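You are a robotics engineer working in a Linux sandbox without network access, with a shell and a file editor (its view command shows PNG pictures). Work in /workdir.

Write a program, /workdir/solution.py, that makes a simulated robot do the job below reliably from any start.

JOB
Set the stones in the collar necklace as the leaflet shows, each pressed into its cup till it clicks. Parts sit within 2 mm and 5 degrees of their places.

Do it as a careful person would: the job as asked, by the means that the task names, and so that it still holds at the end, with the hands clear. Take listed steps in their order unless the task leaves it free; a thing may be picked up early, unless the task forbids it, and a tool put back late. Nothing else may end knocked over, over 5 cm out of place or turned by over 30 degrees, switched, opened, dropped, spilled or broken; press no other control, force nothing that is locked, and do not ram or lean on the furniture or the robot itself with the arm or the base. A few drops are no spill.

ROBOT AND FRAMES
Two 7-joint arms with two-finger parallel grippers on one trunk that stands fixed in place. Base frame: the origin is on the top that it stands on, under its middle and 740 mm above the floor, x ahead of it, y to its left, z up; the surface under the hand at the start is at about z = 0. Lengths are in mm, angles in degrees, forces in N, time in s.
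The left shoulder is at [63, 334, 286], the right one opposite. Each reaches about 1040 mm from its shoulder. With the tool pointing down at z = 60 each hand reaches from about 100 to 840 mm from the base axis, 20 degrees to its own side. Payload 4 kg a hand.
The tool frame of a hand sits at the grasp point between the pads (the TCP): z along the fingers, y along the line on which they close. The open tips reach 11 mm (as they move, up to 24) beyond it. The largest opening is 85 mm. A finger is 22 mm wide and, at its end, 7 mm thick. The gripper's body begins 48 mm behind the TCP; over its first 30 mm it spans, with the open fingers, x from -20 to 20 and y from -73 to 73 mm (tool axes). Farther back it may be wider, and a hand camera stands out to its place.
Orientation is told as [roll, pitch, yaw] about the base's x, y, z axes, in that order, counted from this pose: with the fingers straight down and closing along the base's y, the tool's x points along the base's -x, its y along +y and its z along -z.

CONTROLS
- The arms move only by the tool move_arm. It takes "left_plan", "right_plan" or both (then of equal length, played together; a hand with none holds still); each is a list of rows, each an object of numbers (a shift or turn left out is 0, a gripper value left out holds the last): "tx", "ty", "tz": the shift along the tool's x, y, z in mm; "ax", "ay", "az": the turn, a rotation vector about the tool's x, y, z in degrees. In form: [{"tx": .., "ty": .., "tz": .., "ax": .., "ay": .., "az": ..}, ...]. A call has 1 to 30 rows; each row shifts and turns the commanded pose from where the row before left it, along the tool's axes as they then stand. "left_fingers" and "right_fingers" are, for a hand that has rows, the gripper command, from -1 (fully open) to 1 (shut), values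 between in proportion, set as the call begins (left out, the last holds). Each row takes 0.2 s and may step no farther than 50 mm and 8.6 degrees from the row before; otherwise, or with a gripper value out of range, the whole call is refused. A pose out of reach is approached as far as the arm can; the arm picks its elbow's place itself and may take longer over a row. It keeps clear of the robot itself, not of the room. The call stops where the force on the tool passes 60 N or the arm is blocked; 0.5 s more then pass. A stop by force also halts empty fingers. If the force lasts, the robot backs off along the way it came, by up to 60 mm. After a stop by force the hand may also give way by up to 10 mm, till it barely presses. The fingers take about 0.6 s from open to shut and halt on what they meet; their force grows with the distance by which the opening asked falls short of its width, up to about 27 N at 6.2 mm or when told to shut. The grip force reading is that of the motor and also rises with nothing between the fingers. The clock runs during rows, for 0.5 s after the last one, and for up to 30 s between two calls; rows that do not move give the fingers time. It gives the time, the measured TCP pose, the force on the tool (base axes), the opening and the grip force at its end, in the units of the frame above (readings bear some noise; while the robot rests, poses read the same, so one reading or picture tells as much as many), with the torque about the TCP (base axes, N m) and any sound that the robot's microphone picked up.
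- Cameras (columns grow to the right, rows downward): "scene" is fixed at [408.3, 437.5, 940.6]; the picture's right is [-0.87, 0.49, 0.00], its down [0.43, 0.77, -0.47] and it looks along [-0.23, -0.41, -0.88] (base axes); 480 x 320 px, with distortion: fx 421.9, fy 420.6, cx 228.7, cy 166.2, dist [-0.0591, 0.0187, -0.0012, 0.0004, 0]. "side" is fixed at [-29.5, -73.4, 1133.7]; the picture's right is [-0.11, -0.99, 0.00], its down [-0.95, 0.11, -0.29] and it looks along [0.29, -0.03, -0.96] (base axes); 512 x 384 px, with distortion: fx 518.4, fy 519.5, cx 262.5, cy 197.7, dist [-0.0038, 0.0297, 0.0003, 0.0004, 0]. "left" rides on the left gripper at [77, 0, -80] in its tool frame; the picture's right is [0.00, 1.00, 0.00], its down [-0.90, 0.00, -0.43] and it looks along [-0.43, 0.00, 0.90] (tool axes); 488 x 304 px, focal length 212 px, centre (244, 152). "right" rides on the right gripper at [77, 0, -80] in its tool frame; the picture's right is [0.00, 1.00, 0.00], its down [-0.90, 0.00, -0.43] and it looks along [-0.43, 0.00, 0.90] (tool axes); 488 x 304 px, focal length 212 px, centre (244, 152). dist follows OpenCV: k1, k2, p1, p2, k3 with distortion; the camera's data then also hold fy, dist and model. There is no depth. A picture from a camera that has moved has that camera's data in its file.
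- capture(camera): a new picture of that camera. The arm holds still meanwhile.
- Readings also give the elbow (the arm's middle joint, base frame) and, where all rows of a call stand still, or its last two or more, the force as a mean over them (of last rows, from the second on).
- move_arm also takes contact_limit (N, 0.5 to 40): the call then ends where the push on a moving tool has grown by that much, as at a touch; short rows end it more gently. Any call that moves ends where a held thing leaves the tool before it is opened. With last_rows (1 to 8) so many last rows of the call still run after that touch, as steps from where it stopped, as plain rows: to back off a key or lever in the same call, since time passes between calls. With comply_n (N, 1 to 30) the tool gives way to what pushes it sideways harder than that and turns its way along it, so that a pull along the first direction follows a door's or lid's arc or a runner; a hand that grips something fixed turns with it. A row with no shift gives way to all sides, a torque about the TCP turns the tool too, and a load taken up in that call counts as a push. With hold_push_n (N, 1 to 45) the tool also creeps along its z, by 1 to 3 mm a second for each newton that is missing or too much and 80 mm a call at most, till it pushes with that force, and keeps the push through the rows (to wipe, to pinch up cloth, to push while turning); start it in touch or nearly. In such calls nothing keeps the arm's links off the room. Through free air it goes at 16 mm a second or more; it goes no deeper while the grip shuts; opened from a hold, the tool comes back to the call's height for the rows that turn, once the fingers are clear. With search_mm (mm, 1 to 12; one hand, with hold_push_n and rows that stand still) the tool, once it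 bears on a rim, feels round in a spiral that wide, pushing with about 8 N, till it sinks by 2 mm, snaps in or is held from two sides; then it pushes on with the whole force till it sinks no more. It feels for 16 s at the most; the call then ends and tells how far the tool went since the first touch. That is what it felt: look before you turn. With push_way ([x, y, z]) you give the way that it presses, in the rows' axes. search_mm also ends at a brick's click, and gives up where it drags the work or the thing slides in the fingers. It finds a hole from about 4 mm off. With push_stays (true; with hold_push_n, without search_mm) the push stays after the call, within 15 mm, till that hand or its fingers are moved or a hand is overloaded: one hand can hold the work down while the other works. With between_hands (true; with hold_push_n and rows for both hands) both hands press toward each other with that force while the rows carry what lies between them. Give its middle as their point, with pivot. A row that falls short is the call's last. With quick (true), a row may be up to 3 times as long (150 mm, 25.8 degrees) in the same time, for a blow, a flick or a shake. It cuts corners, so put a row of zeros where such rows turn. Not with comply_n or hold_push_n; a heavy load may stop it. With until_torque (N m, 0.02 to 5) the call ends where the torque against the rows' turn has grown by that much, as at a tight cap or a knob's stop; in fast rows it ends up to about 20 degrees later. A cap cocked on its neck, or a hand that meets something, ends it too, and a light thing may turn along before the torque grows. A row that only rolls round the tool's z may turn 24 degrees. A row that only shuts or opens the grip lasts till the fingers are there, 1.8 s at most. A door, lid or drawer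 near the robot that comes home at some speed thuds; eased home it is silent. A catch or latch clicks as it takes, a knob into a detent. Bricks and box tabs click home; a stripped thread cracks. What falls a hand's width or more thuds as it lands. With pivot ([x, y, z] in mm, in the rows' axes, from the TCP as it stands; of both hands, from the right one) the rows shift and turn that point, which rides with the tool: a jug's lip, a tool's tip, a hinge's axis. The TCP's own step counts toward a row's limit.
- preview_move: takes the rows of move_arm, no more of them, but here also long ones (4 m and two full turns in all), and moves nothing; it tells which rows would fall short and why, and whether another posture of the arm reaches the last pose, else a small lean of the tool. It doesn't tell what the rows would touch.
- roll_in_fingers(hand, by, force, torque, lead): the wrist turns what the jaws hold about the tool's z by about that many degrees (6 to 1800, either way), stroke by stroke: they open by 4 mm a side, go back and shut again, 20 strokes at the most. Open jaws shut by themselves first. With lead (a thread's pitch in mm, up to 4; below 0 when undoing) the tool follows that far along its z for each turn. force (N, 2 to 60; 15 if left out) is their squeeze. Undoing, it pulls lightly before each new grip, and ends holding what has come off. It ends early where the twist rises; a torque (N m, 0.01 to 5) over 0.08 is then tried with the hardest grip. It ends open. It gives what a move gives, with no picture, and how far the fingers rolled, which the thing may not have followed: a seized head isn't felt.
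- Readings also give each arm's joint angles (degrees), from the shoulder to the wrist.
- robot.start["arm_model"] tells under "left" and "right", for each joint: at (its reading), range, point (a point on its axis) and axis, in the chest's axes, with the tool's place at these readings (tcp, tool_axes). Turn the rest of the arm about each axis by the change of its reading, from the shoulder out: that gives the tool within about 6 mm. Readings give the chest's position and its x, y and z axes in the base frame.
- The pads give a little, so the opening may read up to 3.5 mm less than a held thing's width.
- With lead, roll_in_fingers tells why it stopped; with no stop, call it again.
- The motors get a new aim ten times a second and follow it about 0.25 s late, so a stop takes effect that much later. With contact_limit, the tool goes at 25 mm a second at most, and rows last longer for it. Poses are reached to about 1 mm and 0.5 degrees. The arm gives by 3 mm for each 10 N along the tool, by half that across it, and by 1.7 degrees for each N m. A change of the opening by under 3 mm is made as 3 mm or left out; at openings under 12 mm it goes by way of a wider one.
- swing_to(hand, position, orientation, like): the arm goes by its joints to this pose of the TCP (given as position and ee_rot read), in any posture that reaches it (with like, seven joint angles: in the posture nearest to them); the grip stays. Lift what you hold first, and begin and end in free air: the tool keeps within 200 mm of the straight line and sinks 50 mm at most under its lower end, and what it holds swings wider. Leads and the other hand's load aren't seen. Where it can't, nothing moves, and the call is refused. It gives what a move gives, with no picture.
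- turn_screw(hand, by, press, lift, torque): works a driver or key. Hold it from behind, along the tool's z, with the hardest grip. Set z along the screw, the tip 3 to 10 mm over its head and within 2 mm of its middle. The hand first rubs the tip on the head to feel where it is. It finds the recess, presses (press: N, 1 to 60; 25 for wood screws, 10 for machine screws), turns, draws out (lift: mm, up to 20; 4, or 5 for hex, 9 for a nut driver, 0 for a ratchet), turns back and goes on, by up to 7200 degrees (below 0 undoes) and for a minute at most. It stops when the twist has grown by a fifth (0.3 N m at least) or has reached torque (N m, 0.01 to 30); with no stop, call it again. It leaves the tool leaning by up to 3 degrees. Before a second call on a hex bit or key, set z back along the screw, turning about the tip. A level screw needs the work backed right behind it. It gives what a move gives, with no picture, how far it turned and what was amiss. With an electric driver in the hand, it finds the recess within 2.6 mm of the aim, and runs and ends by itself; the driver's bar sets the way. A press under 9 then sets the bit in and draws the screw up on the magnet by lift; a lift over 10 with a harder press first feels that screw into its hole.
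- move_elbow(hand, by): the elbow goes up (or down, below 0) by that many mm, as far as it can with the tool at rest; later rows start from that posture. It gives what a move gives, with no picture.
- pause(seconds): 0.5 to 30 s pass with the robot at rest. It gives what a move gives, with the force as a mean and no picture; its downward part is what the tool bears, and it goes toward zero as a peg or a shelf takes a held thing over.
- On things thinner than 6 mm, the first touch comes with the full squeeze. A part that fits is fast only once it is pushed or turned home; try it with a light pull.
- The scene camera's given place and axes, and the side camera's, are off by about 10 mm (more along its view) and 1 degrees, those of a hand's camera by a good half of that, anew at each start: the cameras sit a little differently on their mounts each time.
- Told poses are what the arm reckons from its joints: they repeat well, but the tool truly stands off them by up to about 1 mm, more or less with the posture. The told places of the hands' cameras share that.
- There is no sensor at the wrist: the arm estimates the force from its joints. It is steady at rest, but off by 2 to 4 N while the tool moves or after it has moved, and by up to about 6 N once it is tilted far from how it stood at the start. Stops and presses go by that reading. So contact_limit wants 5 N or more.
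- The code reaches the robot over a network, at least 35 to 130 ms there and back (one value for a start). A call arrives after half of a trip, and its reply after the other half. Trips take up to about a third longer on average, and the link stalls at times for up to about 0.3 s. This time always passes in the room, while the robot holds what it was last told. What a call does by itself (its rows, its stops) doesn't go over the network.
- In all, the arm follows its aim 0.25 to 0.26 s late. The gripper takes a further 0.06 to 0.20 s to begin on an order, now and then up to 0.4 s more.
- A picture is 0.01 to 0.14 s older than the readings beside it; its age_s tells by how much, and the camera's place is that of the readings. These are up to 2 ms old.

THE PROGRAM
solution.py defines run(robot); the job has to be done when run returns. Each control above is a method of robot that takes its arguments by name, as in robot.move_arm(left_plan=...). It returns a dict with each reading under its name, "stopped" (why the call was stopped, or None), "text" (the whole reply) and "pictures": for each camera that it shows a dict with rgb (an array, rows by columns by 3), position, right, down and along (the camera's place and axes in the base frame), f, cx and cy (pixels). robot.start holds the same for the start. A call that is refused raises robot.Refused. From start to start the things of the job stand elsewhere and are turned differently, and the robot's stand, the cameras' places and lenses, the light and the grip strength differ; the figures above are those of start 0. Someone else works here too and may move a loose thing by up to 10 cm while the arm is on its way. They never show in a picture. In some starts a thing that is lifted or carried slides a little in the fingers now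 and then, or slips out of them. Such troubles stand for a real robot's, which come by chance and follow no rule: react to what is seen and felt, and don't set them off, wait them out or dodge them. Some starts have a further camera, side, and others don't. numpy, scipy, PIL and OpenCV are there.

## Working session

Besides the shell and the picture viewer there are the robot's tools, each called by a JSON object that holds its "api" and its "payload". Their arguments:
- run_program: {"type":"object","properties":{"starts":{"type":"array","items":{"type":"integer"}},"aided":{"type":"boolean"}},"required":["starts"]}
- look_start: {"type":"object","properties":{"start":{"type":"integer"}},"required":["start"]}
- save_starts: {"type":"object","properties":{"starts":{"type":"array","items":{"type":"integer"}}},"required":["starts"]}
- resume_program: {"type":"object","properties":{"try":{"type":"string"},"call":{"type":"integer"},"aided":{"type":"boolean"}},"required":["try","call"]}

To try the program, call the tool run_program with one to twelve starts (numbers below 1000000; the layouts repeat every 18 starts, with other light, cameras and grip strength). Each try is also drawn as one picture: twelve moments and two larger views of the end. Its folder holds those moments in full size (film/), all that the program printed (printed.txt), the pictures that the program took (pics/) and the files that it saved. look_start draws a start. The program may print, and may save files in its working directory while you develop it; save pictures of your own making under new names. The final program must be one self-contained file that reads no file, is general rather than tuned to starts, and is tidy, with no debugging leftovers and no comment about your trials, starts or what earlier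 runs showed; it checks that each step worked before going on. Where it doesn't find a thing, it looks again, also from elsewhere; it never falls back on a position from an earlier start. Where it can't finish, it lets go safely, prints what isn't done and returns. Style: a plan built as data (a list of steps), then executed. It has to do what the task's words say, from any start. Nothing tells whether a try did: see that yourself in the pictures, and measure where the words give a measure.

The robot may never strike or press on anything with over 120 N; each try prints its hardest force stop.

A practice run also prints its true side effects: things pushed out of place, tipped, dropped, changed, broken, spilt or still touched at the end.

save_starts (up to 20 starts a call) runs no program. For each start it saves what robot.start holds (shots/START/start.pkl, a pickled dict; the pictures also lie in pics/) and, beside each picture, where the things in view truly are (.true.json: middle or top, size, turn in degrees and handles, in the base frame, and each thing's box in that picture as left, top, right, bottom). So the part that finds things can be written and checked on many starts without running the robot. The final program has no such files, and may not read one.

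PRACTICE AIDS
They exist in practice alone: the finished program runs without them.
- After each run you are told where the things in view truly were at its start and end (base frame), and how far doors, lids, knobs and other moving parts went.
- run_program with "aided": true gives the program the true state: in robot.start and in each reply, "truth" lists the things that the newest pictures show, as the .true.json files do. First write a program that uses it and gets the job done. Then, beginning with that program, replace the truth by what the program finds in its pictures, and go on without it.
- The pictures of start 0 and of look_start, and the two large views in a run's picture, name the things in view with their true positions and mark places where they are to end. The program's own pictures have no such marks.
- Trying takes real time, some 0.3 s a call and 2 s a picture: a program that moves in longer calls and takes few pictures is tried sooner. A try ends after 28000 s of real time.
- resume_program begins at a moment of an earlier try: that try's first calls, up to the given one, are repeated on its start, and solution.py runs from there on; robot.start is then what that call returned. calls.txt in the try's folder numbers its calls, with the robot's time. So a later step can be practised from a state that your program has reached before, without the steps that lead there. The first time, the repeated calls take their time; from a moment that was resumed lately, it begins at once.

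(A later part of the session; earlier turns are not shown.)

```bash
cd /workdir; cat dev/parts/d_stones.py
```

```text
# ------------------------------------------------------------------------------------------------
# Seeing the stones
# ------------------------------------------------------------------------------------------------

# Rings of a stone's crown as (scale of the outline, height above the underside).
CUT_CROWN = [(0.94, 7.9), (0.81, 10.0), (0.5, STONE_HEIGHT)]
DOMED_CROWN = [(0.94, 8.0), (0.93, 9.6), (0.82, 11.0), (0.58, 11.8), (0.3, STONE_HEIGHT)]
MIDDLE = np.array([0.0, 0.0, 5.2])      # a stone's centre of mass

# Weights of red, green and blue that make a gem stand out from mat, wood and gold, and its hue.
GEM_COLOURS = {
    "teardrop": ((0.9, -1.32, 0.42), 9), "round": ((0.9, -1.32, 0.42), 28),
    "square": ((0.9, -1.32, 0.42), 58), "hexagon": ((-0.7, 0.4, 0.3), 125),
    "oval": ((-0.9, 1.32, -0.42), 183),
}
DIRECTIONS = polygon(1, 1, 36)


class Shape:
    """A kind of stone as a convex body: origin in its underside, z toward the gem."""

    def __init__(self, kind):
        outline = OUTLINES[kind]
        crown = DOMED_CROWN if kind == "pearl" else CUT_CROWN
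        rings = [with_z(grown(outline, -CHAMFER), 0), with_z(outline, CHAMFER), with_z(outline, BAND_TOP)]
        rings += [with_z(outline * scale, z) for scale, z in crown]
        self.corners = np.vstack(rings)
        self.radius = np.linalg.norm(self.corners - MIDDLE, axis=1).max()
        index = np.arange(len(self.corners)).reshape(len(rings), -1)
        after = np.roll(index, -1, axis=1)
        faces = [(index[0, ::-1], "gold"), (index[-1], "gem")]
        for ring in (0, 1, *range(3, len(rings) - 1)):
            quads = np.column_stack([index[ring], after[ring], after[ring + 1], index[ring + 1]])
            faces += [(quad, "gold" if ring < 2 else "gem") for quad in quads]
        loops = [self.corners[face] for face, _ in faces]
        areas = np.array([np.cross(loop, np.roll(loop, -1, axis=0)).sum(axis=0) / 2 for loop in loops])
        self.normals, self.areas = unit(areas), np.linalg.norm(areas, axis=1)
        self.gold = np.array([part == "gold" for _, part in faces])
        self.touches = np.zeros((len(faces), len(self.corners)), np.float32)
        self.rests = {}     # the orientations in which it can lie on a level surface
        for row, (face, _), loop, normal in zip(self.touches, faces, loops, self.normals):
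            row[face] = 1
            inward = np.cross(normal, unit(np.roll(loop, -1, axis=0) - loop))
            if ((MIDDLE - loop) * inward).sum(axis=1).min() > -0.3:
                tilt = angle_between(normal, -UP)
                rest = turn([0, tilt, 0]) @ about_z(-bearing(normal))
                self.rests[round(tilt), round(bearing(normal)) % SYMMETRY[kind]] = rest


SHAPES = {kind: Shape(kind) for kind in OUTLINES}


@dataclass(eq=False)
class Stone:
    kind: str               # None while only its gold has been seen
    middle: np.ndarray
    pose: Pose = None       # known once it has been measured from close by
    views: list = field(default_factory=list)
    misfit: float = 0.0
    failures: int = 0
    in_the_way: bool = False    # it keeps the fingers from a neighbour

    @property
    def on_pad(self):
        return self.middle[2] > PAD_Z


def balanced(view):
    return cv2.GaussianBlur((view.rgb / view.hand.white).astype(np.float32), (0, 0), 0.6)


def chroma(colours):
    logs = np.log(np.maximum(colours, 0) + 4)
    return logs[..., 0] - logs[..., 1], logs[..., 2] - logs[..., 1]


def gem_signal(colours, kind):
    if kind != "pearl":
        return colours @ np.float32(GEM_COLOURS[kind][0]) * ~is_gold(colours)
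    red, blue = chroma(colours)
    pale = np.clip((blue + 0.22) / 0.09, 0, 1) * np.clip((0.25 - np.maximum(abs(red), blue)) / 0.1, 0, 1)
    return colours[..., 1] * pale


def is_gold(colours):
    """Gold is yellower than the wood, which itself turns yellow where it is overexposed."""
    red, blue = chroma(colours)
    limit = np.clip(-0.22 - 2.5 * red, -0.5, np.where(colours[..., 1] > 195, -0.45, -0.22))
    return (blue < limit) & (red > -0.1) & (red < -0.6 * blue)


def is_bare(view, necklace, cup):
    """Whether a picture shows the gold floor of a cup, which a stone would hide."""
    middle = np.vstack([polygon(2, 2, 6), polygon(4, 4, 12)]) + cup.place[:2]
    return is_gold(sample(balanced(view), view.pixels(necklace(with_z(middle, RIM_Z + 2))))).mean() > 0.75


def disc(size):
    return cv2.getStructuringElement(cv2.MORPH_ELLIPSE, (size, size))


def blobs(mask):
    count, labels = cv2.connectedComponents(mask.astype(np.uint8), connectivity=4)
    for label, box in enumerate(find_objects(labels), 1):
        rows, columns = np.nonzero(labels[box] == label)
        yield rows + box[0].start, columns + box[1].start


def on_floor(view, board, pixel, height):
    """The middle of a stone of which this pixel shows a point at that height."""
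    for level in (PAD_Z, MAT_Z, TABLE_Z):
        point = view.on_level(pixel, level + height)
        if board.floor_under(point + with_z(polygon(3, 3, 8), 0)).max() >= level:
            return with_z(point[:2], level + 6)


def surroundings(view, board, colours):
    """For each place of a picture, how bright the mat would look there and how blue the floor is."""
    rows, columns = np.mgrid[0:colours.shape[0]:4, 0:colours.shape[1]:4]
    floor = board.floor_under(view.on_level(np.dstack([columns, rows]), MAT_Z))
    light = colours[::4, ::4, 1] / np.select([floor == PAD_Z, floor == MAT_Z], [0.51, 1.0], 1.68)
    free = view.free[::4, ::4] > 0.5
    return [cv2.resize(median_filter(np.where(free, part, np.median(part[free])), 15), colours.shape[1::-1])
            for part in (light, chroma(colours[::4, ::4])[1])]


def spot_stones(view, board, pearls_on_necklace):
    """All that looks like a loose stone in a picture.  Glare on an empty cup looks like a pearl."""
    colours = balanced(view)
    red, blue = chroma(colours)
    light, floor_blue = surroundings(view, board, colours)
    creamy = (blue < -0.07) & (abs(blue - floor_blue) > 0.06)
    white = gem_signal(colours, "pearl") > light * np.where(creamy, 0.85, 1.5)
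    white = cv2.morphologyEx(white.astype(np.uint8), cv2.MORPH_OPEN, disc(3)) > 0
    coloured = (np.hypot(red, blue) > 0.3) & (blue > -0.17 - 0.05 * red) & (colours.max(axis=2) > 25)
    gold = cv2.morphologyEx(is_gold(colours) * view.beside_necklace, cv2.MORPH_OPEN, disc(4)) > 0.5
    masks = [("gem", coloured, 25), ("pearl", white, 35), (None, gold, 35)]
    stones, sights = [], []
    for look, mask, least in masks:
        for rows, columns in blobs(mask & (view.beside_stones > 0.5)):
            if len(rows) < 12:
                continue
            pixels = np.column_stack([columns, rows]).astype(float)
            middle = on_floor(view, board, pixels.mean(axis=0), 8)
            distance = np.linalg.norm(middle - view.camera.p)
            rays = unit(view.rays(pixels))
            area = ((rays @ view.camera.R[:, 2]) ** 3).sum() * (distance / view.focal) ** 2
            spread = abs(np.linalg.eigvalsh(np.cov(rays.T * distance))) ** 0.5
            glare = (look == "pearl" and view.beside_necklace[rows, columns].mean() < 0.5
                     and not (pearls_on_necklace and np.median(view.rgb[rows, columns, 1]) < 235))
            if (not (least < area < 520 and spread[1] > 1.3 and spread[2] < 9 and view.covers(middle))
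                    or glare or not board.in_reach(middle)
                    or any(np.linalg.norm(other - unit(rays.mean(axis=0))) * distance < 13 for other in sights)):
                continue
            kind = look
            if look == "gem":
                strong = np.argsort(np.hypot(red, blue)[rows, columns])[len(rows) // 2:]
                hue = bearing([np.median(part[rows, columns][strong]) for part in (red, blue)])
                kind = min(GEM_COLOURS, key=lambda name: abs(wrap(GEM_COLOURS[name][1] - hue)))
            stones.append(Stone(kind, middle))
            sights.append(unit(rays.mean(axis=0)))
    return stones


def gem_mask(colours, kind, shown, offset):
    """Where a gem shows in a patch of a picture; offset is the distance from the patch's middle."""
    signal = gem_signal(colours, kind) * shown
    if kind != "pearl":
        strong = np.percentile(signal[offset < 8], 80)
        return (signal > strong * (0.2 if kind == "hexagon" else 0.4)) & (strong > 12)
    mask = signal > max(0.4 * np.percentile(signal[offset < 8], 90), 45)
    grey_floor = (signal > 0.5 * colours[..., 1]) & (offset > 13)
    if grey_floor.mean() > 0.01:
        blue = chroma(colours)[1]
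        mask &= (blue < np.median(blue[grey_floor]) - 0.05) | (signal > 1.5 * np.median(signal[grey_floor]))
    return mask


class Sighting:
    """The outlines of a stone's gem, of its gold and of the whole, across the line of sight.

    An outline is kept as its extent in each of the DIRECTIONS, in mm at the stone's distance.
    """
    CELL, HALF = 0.25, 24.0

    def __init__(self, view, middle, kind):
        sight = unit(middle - view.camera.p)
        right = unit(np.cross(view.camera.R[:, 1], sight))
        self.eye = Pose(view.camera.p, np.column_stack([right, np.cross(sight, right), sight]))
        self.distance = np.linalg.norm(middle - view.camera.p)
        steps = np.arange(-self.HALF, self.HALF, self.CELL)
        grid = level_grid(steps, steps, self.distance)
        pixels = view.pixels(self.eye(grid))
        colours = sample(balanced(view), pixels)
        offset = np.linalg.norm(grid[..., :2], axis=-1)
        for_gem, for_gold = ((sample(mask, pixels) > 0.5) & (offset < 18)
                             for mask in (view.beside_stones, view.beside_necklace))
        gem = self.nearest(gem_mask(colours, kind, for_gem, offset), offset)
        gold = is_gold(colours) & for_gold
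        whole = self.nearest(cv2.morphologyEx((gem | gold).astype(np.uint8), cv2.MORPH_CLOSE, disc(13)), offset)
        gem, gold = gem & whole, gold & whole & ~gem
        self.gold_share = gold.sum() / max(gold.sum() + gem.sum(), 1)
        parts = [("gem", gem, for_gem)] * int(self.gold_share < 0.75)
        parts += [("gold", gold, for_gold), ("whole", whole, for_gold)] * int(self.gold_share > 0.3)
        self.on_necklace = (for_gem & ~for_gold)[offset < 9].mean() > 0.2
        self.outlines = {}
        for part, mask, shown in parts:
            if mask.sum() * self.CELL ** 2 > 20:
                extents = grid[mask][:, :2] @ DIRECTIONS.T
                weights = cv2.erode(shown.astype(np.uint8), disc(5))[mask][extents.argmax(axis=0)].astype(float)
                if kind == "pearl":     # its lower side mirrors the floor's colour
                    lower = DIRECTIONS @ (UP @ self.eye.R)[:2] < -0.22
                    weights[lower & gem[mask][extents.argmax(axis=0)]] *= 0.2
                if weights.mean() > 0.25:
                    self.outlines[part] = (extents.max(axis=0), weights)
        if self.outlines:
            self.middle = self.eye(grid[whole].mean(axis=0))
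        self.debug = colours, gem, gold  # DBG

    @staticmethod
    def nearest(mask, offset):
        """The blob that has most of itself near the middle, without thin strands."""
        mask = cv2.morphologyEx(mask.astype(np.uint8), cv2.MORPH_OPEN, disc(7))
        count, labels = cv2.connectedComponents(mask)
        if count < 2:
            return mask > 0
        return labels == 1 + np.bincount(labels.ravel(), np.exp(-(offset.ravel() / 8) ** 2))[1:].argmax()

    def at_height(self, z):
        sight = self.middle - self.eye.p
        return self.eye.p + sight * (z - self.eye.p[2]) / sight[2]

    def misses(self, shape, rotations, places, slack=0.0):
        """By how much the stone in each of these poses misses what was seen, a slack shift apart."""
        corners = self.eye.local(shape.corners @ rotations.transpose(0, 2, 1) + places[:, None])
        extents = (corners[..., :2] / corners[..., 2:] * self.distance) @ DIRECTIONS.T
        to_eye = np.einsum("hij,hi->hj", rotations, unit(self.eye.p - places - rotations @ MIDDLE))
        facing = np.maximum(to_eye @ shape.normals.T, 0)
        result = []
        for part, (seen, weights) in self.outlines.items():
            faces = {"whole": True, "gem": ~shape.gold, "gold": shape.gold}[part]
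            shown = (facing * faces) @ shape.touches > 0
            result.append(seen - np.where(shown[..., None], extents, -10.0).max(axis=1))
        weights = np.concatenate([weights for _, weights in self.outlines.values()])
        result = np.hstack(result) * weights
        if slack:
            shifts = np.tile(DIRECTIONS, (len(self.outlines), 1)) * weights[:, None]
            result -= np.clip(result @ np.linalg.pinv(shifts).T, -slack, slack) @ shifts.T
        result = result.reshape(len(places), len(self.outlines), -1)
        weights = weights.reshape(len(self.outlines), -1)
        swelling = np.clip(result.sum(axis=2) / (weights.sum(axis=1) + 2), -0.7, 0.7)     # by blur
        result = (result - swelling[..., None] * weights).reshape(len(places), -1)
        share = (facing * shape.gold) @ shape.areas / (facing @ shape.areas) - self.gold_share
        share -= np.clip(share, -0.1, 0.6 if self.on_necklace else 0.25)
        return np.hstack([result, np.tile(10 * share[:, None], 6)])


def misfit(misses):
    """A mean of the misses that a few bad places don't spoil."""
    return np.mean(np.sqrt(misses ** 2 + 0.01) - 0.1, axis=-1)


def refine(sightings, shape, pose_of, count):
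    """Vary pose_of(values) from zeros till it matches the sightings; the pose and its misfit."""
    def misses(values):
        poses = [pose_of(row) for row in np.atleast_2d(values)]
        rotations, places = np.array([pose.R for pose in poses]), np.array([pose.p for pose in poses])
        return np.hstack([sighting.misses(shape, rotations, places, slack=1.5 * (sighting is not sightings[-1]))
                          for sighting in sightings])

    values, nudges = np.zeros(count), np.vstack([np.zeros(count), np.eye(count), -np.eye(count)]) * 0.25
    for _ in range(12):
        tried = misses(values + nudges)
        slopes = (tried[1:count + 1] - tried[count + 1:]) / 0.5
        weighted = slopes / np.sqrt(1 + (tried[0] / 0.2) ** 2)
        step = np.linalg.solve(weighted @ slopes.T + 0.05 * np.eye(count), weighted @ tried[0])
        values -= np.clip(step, -2, 2)
        if abs(step).max() < 0.02:
            break
    return pose_of(values), float(misfit(misses(values))[0])


def standing_on(shape, rotation, middle, level):
    lowest = (shape.corners @ rotation[2]).min()
    return Pose(with_z((middle - rotation @ MIDDLE)[:2], level - lowest), rotation)


def fit_stone(sightings, kind, board, leaning=False):
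    """The pose in which a stone of this kind best matches the sightings, and its misfit."""
    shape, latest = SHAPES[kind], sightings[-1]
    rests = list(shape.rests.values())
    if leaning:
        rests = [turn([0, tilt, 0]) @ about_z(spin) for tilt in (25, 50, 75, 110, 150)
                 for spin in range(0, SYMMETRY[kind], 30)]
    rotations = np.array([about_z(yaw) @ rest for rest in rests for yaw in range(0, 360, 15)])
    places = latest.middle - rotations @ MIDDLE
    rough = sum(misfit(sighting.misses(shape, rotations, places, slack=np.inf)) for sighting in sightings)
    rough = rough.reshape(len(rests), -1)
    chosen = [rotations[rest * rough.shape[1] + rough[rest].argmin()] for rest in rough.min(axis=1).argsort()[:3]]
    near = latest.middle + level_grid(np.arange(-13, 14), np.arange(-13, 14), 0).reshape(-1, 3)
    results = []
    for rotation, level in itertools.product(chosen, set(board.height_under(near))):
        start = latest.at_height(level + 6)

        def pose_of(values):
            spin = turn(np.r_[values[3:], 0] * 5) @ about_z(values[2] * 5) if leaning else about_z(values[2] * 5)
            return standing_on(shape, spin @ rotation, start + [*values[:2], 0], level)

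        pose, cost = refine(sightings, shape, pose_of, 5 if leaning else 3)
        corners = pose(shape.corners * [0.8, 0.8, 1])
        sunk = (board.height_under(corners) - corners[:, 2]).max() > (4 if level < SEATED_Z else 1)
        base = pose(MIDDLE) + with_z(polygon(2, 2, 4), 0) if level < RIM_Z else corners
        borne = board.height_under(base).max() >= level
        unusual = abs(wrap(pose.tilt, 90)) > 1 or level == RIM_Z
        results.append((cost + 0.2 * (sunk or not borne) + 0.06 * unusual, pose))
    cost, pose = min(results, key=lambda result: result[0])
    return pose, cost


def measure_stone(views, middle, kinds, board):
    """Which of these kinds the stone near middle is, how it lies, and the misfit; or None."""
    results = []
    for kind in kinds:
        sightings = [Sighting(view, middle, kind) for view in views]
        if all(sighting.outlines for sighting in sightings):
            pose, cost = fit_stone(sightings, kind, board)
            around = board.floor_under(pose(MIDDLE) + with_z(polygon(16, 16, 8), 0))
            if cost > 0.3 and len(views) > 1 and (np.ptp(around) > 0 or around[0] == PAD_Z):
                leaning, leaning_cost = fit_stone(sightings, kind, board, leaning=True)
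                if leaning_cost < 0.7 * cost:
                    pose, cost = leaning, leaning_cost
            results.append((kind, pose, cost))
    return min(results, key=lambda result: result[2], default=None)
```

```bash
cd /workdir; cat dev/parts/e_plan.py
```

```text
# ------------------------------------------------------------------------------------------------
# Planning grips and ways
# ------------------------------------------------------------------------------------------------

# The hand behind its fingers as balls (x, y, z, radius) in the tool frame; the last is the camera.
HAND_BALLS = np.array([(0, 30, -58, 21), (0, -30, -58, 21), (0, 0, -62, 22), (0, 0, -95, 38),
                       (0, 0, -130, 42), (0, 0, -180, 44), (0, 0, -245, 44), (0, 0, -310, 46),
                       (77, 0, -90, 24)], float)
BALL_MARGIN = 14.0
TRAVEL_Z, LOOK_Z, HOVER = 88.0, 66.0, 35.0
OPEN_MIDDLE = np.array([310.0, 0.0, 135.0])
PICK_SLACK, PUT_SLACK = 8.0, 5.0        # how much wider than the stone the fingers open
BAND_MIDDLE = (CHAMFER + BAND_TOP) / 2
TIP_CLEARANCE = {"set": 2.3, "turn": 0.3, "shift": 0.9, "rescue": 0.9}     # over the stone's lowest point
SPARE_PLACES = [(u, v, MAT_Z) for u in (-20, 30, 80, 130) for v in (-285, -230, -175, 175, 230, 285)]


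@functools.lru_cache(maxsize=None)
def hand_probes(opening):
    """Points of the fingers and of their closing way, and the hand's balls: (x, y, z, radius)."""
    tip, inner = tip_reach(opening), opening / 2
    finger = np.vstack([
        box_corners((-11, -4, 4, 11), (inner, inner + PAD_THICKNESS), (tip, tip - 10, tip - 22)),
        box_corners((-11, 11), (inner - PICK_SLACK / 2, inner + PAD_THICKNESS / 2), (tip,)),
        box_corners((-8, 0, 8), (inner + 14,), (tip - 6, tip - 18, tip - 30)),
        box_corners((-15, 15), (inner + 1, inner + 12, inner + 24), (tip - 40,))])
    return np.vstack([with_z(finger, 0), with_z(finger * [1, -1, 1], 0), HAND_BALLS])


class Room:
    """What the hand has to keep clear of, as upright prisms."""

    def __init__(self, board, stones, wanted=None):
        self.board, posts = board, []
        for box, top in ((MAT_BOX, MAT_Z), (PAD_BOX, PAD_Z)):
            posts += [(x, y, 2.5, top) for x, y, _ in board.frame(box_corners(box[:2], box[2:], (0,)))]
        for cup in board.cups:
            x, y, _ = board.necklace(cup.place)
            posts.append((x, y, RADII[cup.kind] + RIM_WIDTH + 0.2, RIM_Z))
            if cup.filled:
                posts.append((x, y, RADII[cup.kind], HOME_Z + STONE_HEIGHT))
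        for stone in stones:
            if stone is not wanted:
                x, y, z = stone.middle
                flat = stone.pose is not None and stone.pose.tilt < 5
                radius = RADII[stone.kind or "teardrop"]
                posts.append((x, y, radius + 0.5, z + 7) if flat else (x, y, radius + 2, z + 11))
            elif stone.on_pad:
                wires = board.necklace(with_z(board.wires, RIM_Z))
                posts += [(x, y, 2.5, z) for x, y, z in wires[np.linalg.norm(wires - stone.middle, axis=1) < 40]]
        self.posts = np.vstack([COLUMNS, posts])

    def gap(self, poses, opening):
        """The least sideways gap between the hand in these poses and what it doesn't pass over."""
        probes = hand_probes(round(opening))
        points = np.vstack([pose(probes[:, :3]) for pose in poses])
        radius = np.tile(probes[:, 3], len(poses))
        bottom = points[:, 2] - radius - np.where(radius > 0, 4.0, 0.2)
        local = self.board.frame.local(points)
        to_leaflet = local[:, 0] - MAT_BOX[0] + 10 + 0.3 * points[:, 2]
        sides = np.column_stack([
            np.linalg.norm(points[:, None, :2] - self.posts[:, :2], axis=2) - self.posts[:, 2],
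            outside_box(local, MAT_BOX), outside_box(local, PAD_BOX), to_leaflet, np.full(len(points), -50.0)])
        tops = np.r_[self.posts[:, 3], MAT_Z, PAD_Z, 280.0, TABLE_Z]
        return float((np.where(bottom[:, None] < tops, sides, 200.0).min(axis=1)
                      - radius - BALL_MARGIN * (radius > 0)).min())

    def awkwardness(self, hand, pose, opening):
        """A cost of working at a pose and of hovering over it; infinite where that can't be done."""
        poses = [pose, pose.shifted(HOVER * UP)]
        strain = max(hand.strain(each) for each in poses)
        gap = self.gap(poses, opening) if strain < 0.95 else 0.0
        return 2 * strain ** 2 + 0.25 * max(0.0, 6 - gap) if gap > 1 else np.inf

    def way(self, hand, start, end, opening):
        """The poses of a way from start to end that passes over the stones, or None."""
        def raised(pose):
            return pose.at_height(max(pose.p[2], TRAVEL_Z))

        def drawn_out(pose):
            offset = OPEN_MIDDLE - pose.p
            return pose.shifted(offset * 120 / max(120, np.linalg.norm(offset))).at_height(OPEN_MIDDLE[2])

        def righted(pose):
            return tool_pose(pose.p, yaw_and_lean(pose.R)[0])

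        choices = [(raised,), (raised, righted), (raised, drawn_out), (raised, drawn_out, righted),
                   (raised, drawn_out, drawn_out, righted)]
        if np.linalg.norm(end.p - start.p) < 40:
            choices.insert(0, ())
        allowed = min(0.5, self.gap([start], opening)), max(1.0, hand.strain(start))
        for stages in choices:
            out, back = ([*itertools.accumulate(stages, lambda pose, stage: stage(pose), initial=pose)]
                         for pose in (start, end))
            way = hand.route(*out[1:], *back[::-1], start=start)
            if self.gap(way, opening) >= allowed[0] and max(map(hand.strain, way)) <= allowed[1]:
                return way
        return None


@dataclass
class Transfer:
    """How a hand takes a stone and where it lets go of it."""
    cost: float
    hand: Hand
    width: float
    held: Pose          # the stone in the tool's frame
    pick: Pose
    cup: Cup            # None if it goes to a spare place
    put: Pose = None


def grip_lines(stone):
    """The level lines along which fingers can close on the band: (point, direction, width)."""
    outline, pose = OUTLINES[stone.kind], stone.pose
    normals = edge_normals(outline)
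    if 12 < pose.tilt < 168:
        normals = np.outer((1, -1), unit(np.cross(UP, pose.R[:, 2])) @ pose.R[:, :2])
    for normal in normals:
        across, along = outline @ normal, outline @ [-normal[1], normal[0]]
        faces = [along[across > across.max() - 0.3], along[across < across.min() + 0.3]]
        low, high = max(face.min() for face in faces), min(face.max() for face in faces)
        if len(normals) == 2 or (high > low - 0.5 and min(map(len, faces)) > 1):
            point = normal * (across.max() + across.min()) / 2 + np.array([-normal[1], normal[0]]) * (low + high) / 2
            yield with_z(point, BAND_MIDDLE), with_z(normal, 0), float(np.ptp(across))


def any_lines(stone):
    """Level lines through the stone in all directions, for where it can't be taken by two faces."""
    point = np.array([0.0, 0.0, BAND_MIDDLE])
    for direction in with_z(DIRECTIONS, 0) @ stone.pose.R:
        across = (SHAPES[stone.kind].corners - point) @ direction
        yield point + direction * (across.max() + across.min()) / 2, direction, float(np.ptp(across))


def pitch_pairs(stone, aim):
    """The pitches of the tool at taking and at letting go, with a cost for each pair."""
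    tilt = stone.pose.tilt
    if aim != "turn":
        pitches = {"set": range(-30, 31, 10), "shift": range(-30, 51, 10), "rescue": (-20, 0, 20)}[aim]
        return [(pitch, pitch, (pitch / 25) ** 2) for pitch in pitches]
    turns = [(tilt - 90, 0.0)] if tilt > 130 else [(tilt - left, left / 25) for left in (0, 15, 28) if left < tilt]
    pairs = [(low, low + by, cost + (low / 35) ** 2 + ((low + by) / 70) ** 2)
             for by, cost in turns for low in range(-35, 1, 5) if low + by <= 72]
    return pairs + [(high, low, cost) for low, high, cost in pairs]


def grips(stone, aim):
    """Ways to hold the stone, as (cost, width, stone in the tool's frame, pitch at letting go)."""
    shape, pose = SHAPES[stone.kind], stone.pose
    lines = list(any_lines(stone) if aim == "rescue" else grip_lines(stone))
    narrowest = min(width for _, _, width in lines)
    patch = box_corners((-1.5, 0, 1.5), (0,), np.linspace(-2.7, 2.7, 10))
    floors = [pose(shape.corners)[:, 2].min() + 0.9]
    if aim == "rescue" and stone.on_pad and floors[0] < RIM_Z:
        floors.append(RIM_Z + 0.4)
    for (point, direction, width), (first, last, cost) in itertools.product(lines, pitch_pairs(stone, aim)):
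        closing = unit((pose.R @ direction) * [1, 1, 0])
        turned = turn(closing * (last - first)) @ pose.R
        if aim == "turn" and angle_between(turned[:, 2], UP) > pose.tilt - abs(last - first) + 2:
            continue
        height = ((point - shape.corners) @ turned[2]).max()
        rotation = tool_pose(point, bearing(closing) - 90, first).R.T @ pose.R
        touching = patch @ np.array([np.cross(direction, UP), direction, UP]) @ rotation.T
        if aim == "turn":       # a stone that is left on its side should lie low
            cost += 0.5 * (height - 7) * (pose.tilt > 130)
        else:
            cost += 0.4 * (width - narrowest)
        for floor, offset in itertools.product(floors, (0, 2, -2, 3.5, -3.5, 5, -5, 7.5, -7.5)):
            rooms = pose(point)[2] - floor, height - TIP_CLEARANCE[aim]
            depth = min(5.0, *((room - PAD_HALF_WIDTH * abs(np.sin(pitch)) - offset * np.sin(pitch)) / np.cos(pitch)
                               for room, pitch in zip(rooms, np.radians([first, last]))))
            covered = np.mean((touching[:, 2] < depth) & (abs(touching[:, 0] + offset) < PAD_HALF_WIDTH))
            if covered >= (0.15 if aim == "rescue" else 0.5):
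                held = Pose(np.array([offset, 0, tip_reach(width) - depth]) - rotation @ point, rotation)
                yield cost + 5 * (1 - covered) + 0.06 * abs(offset), width, held, last


def puts(transfer, kind, pitch, room):
    """The tool's poses at which it could let go: over the cup, or over a spare place on the mat."""
    if transfer.cup is not None:
        for spin in range(0, 360, SYMMETRY[kind]):
            seated = Pose(with_z(transfer.cup.place[:2], SEATED_Z), about_z(spin))
            yield room.board.necklace @ seated @ transfer.held.inverse()
        return
    for place in room.board.frame(SPARE_PLACES):
        if (np.linalg.norm(room.posts[:, :2] - place[:2], axis=1) - room.posts[:, 2]).min() > 28:
            for yaw in range(0, 360, 30):
                rotation = tool_pose(place, yaw, pitch).R @ transfer.held.R
                yield standing_on(SHAPES[kind], rotation, place, MAT_Z) @ transfer.held.inverse()


def pressing_pose(point, put):
    """The upright tool with its shut fingertips on a seated stone, turned as it let go of it."""
    return tool_pose(with_z(point[:2], SEATED_Z + STONE_HEIGHT + tip_reach(0)), yaw_and_lean(put.R)[0])


def detour(hand, start, end):
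    change = hand.polar(end) - hand.polar(start)
    return abs(change[3]) / 250 + np.linalg.norm(end.p - start.p) / 600


def sequel_cost(transfer, put, room):
    """How awkward the next step is: pressing, turning a stone off its side, or a grip the other way round."""
    hand, stone = transfer.hand, put @ transfer.held
    if transfer.cup is not None:
        return 0.0 if hand.strain(pressing_pose(put.p, put)) < 0.85 else np.inf
    yaw, pitch = (bearing(stone.R[:, 2]), -20) if 45 < stone.tilt < 135 else (yaw_and_lean(put.R)[0], 0)
    return min(room.awkwardness(hand, tool_pose(with_z(stone.p[:2], MAT_Z + 32), yaw + 180, pitch), 25), 4.0)


def completed(transfer, kind, pitch, room):
    """The transfer with its best place of letting go; at an infinite cost if there is none."""
    hand, options = transfer.hand, [(np.inf, None)]
    for put in puts(transfer, kind, pitch, room):
        cost = room.awkwardness(hand, put, transfer.width + PUT_SLACK)
        if np.isfinite(cost):
            options.append((cost + detour(hand, transfer.pick, put) + sequel_cost(transfer, put, room), put))
    cost, put = min(options, key=lambda option: option[0])
    return replace(transfer, cost=transfer.cost + cost, put=put)


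def plan_transfers(stone, aim, cup, hands, room):
    """Transfers that set, turn, shift or rescue a stone, the best first."""
    holds, transfers = list(grips(stone, aim)), []
    for hand in hands:
        picks = []
        for cost, width, held, pitch in holds:
            pick = stone.pose @ held.inverse()
            cost += room.awkwardness(hand, pick, width + PICK_SLACK)
            if np.isfinite(cost):
                cost += 1.5 if hand.parked else detour(hand, hand.goal, pick) + 0.5 * (not hovers(hand, pick))
                picks.append((Transfer(cost, hand, width, held, pick, cup), pitch))
        taken = []
        for transfer, pitch in sorted(picks, key=lambda pick: pick[0].cost):
            apart = [abs(turn_vector(other.pick.R.T @ transfer.pick.R)).max() for other in taken]
            if len(taken) < 10 and min(apart, default=90) > 4:
                transfer = completed(transfer, stone.kind, pitch, room)
                if np.isfinite(transfer.cost):
                    taken.append(transfer)
        transfers += taken
    return sorted(transfers, key=lambda transfer: transfer.cost)


def hovers(hand, pick):
    """Whether the hand stands about over this pose."""
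    return (np.linalg.norm(hand.goal.p - pick.p - HOVER * UP) < 7
            and np.linalg.norm(turn_vector(hand.goal.R.T @ pick.R)) < 17)


def viewpoints(hand, point, distance, room, unlike=None):
    """Tool poses from which the camera sees a point from about that far, the best first."""
    options = []
    for twist, pitch, ahead in itertools.product(range(30, 331, 20), (0, 15, -15, 28, -28), (0, 9, 20, 30)):
        pose = tool_pose(point, bearing(point - hand.shoulder) + twist, pitch)
        sight = pose.R @ turn([0, -ahead, 0]) @ UP
        pose = pose.shifted(-distance * sight - pose.R @ CAMERA_IN_TOOL)
        slant = angle_between(sight, -UP)
        if slant < 46 and np.hypot(*(pose.p - hand.shoulder)[:2]) > 200:
            farther = max(0.0, (pose.p[2] - LOOK_Z) / sight[2])
            pose = pose.shifted(-farther * sight)
            cost = room.awkwardness(hand, pose, 60) + (pitch / 30) ** 2 + (slant / 30) ** 2
            cost += farther / 25 + 0.3 * (ahead == 0)
            cost += 0 if hand.parked else detour(hand, hand.goal, pose)
            cost += 3 * (unlike is not None and angle_between(sight, point - unlike.camera.p) < 25)
            options.append((cost, pose))
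    return [pose for cost, pose in sorted(options, key=lambda option: option[0]) if np.isfinite(cost)]
```

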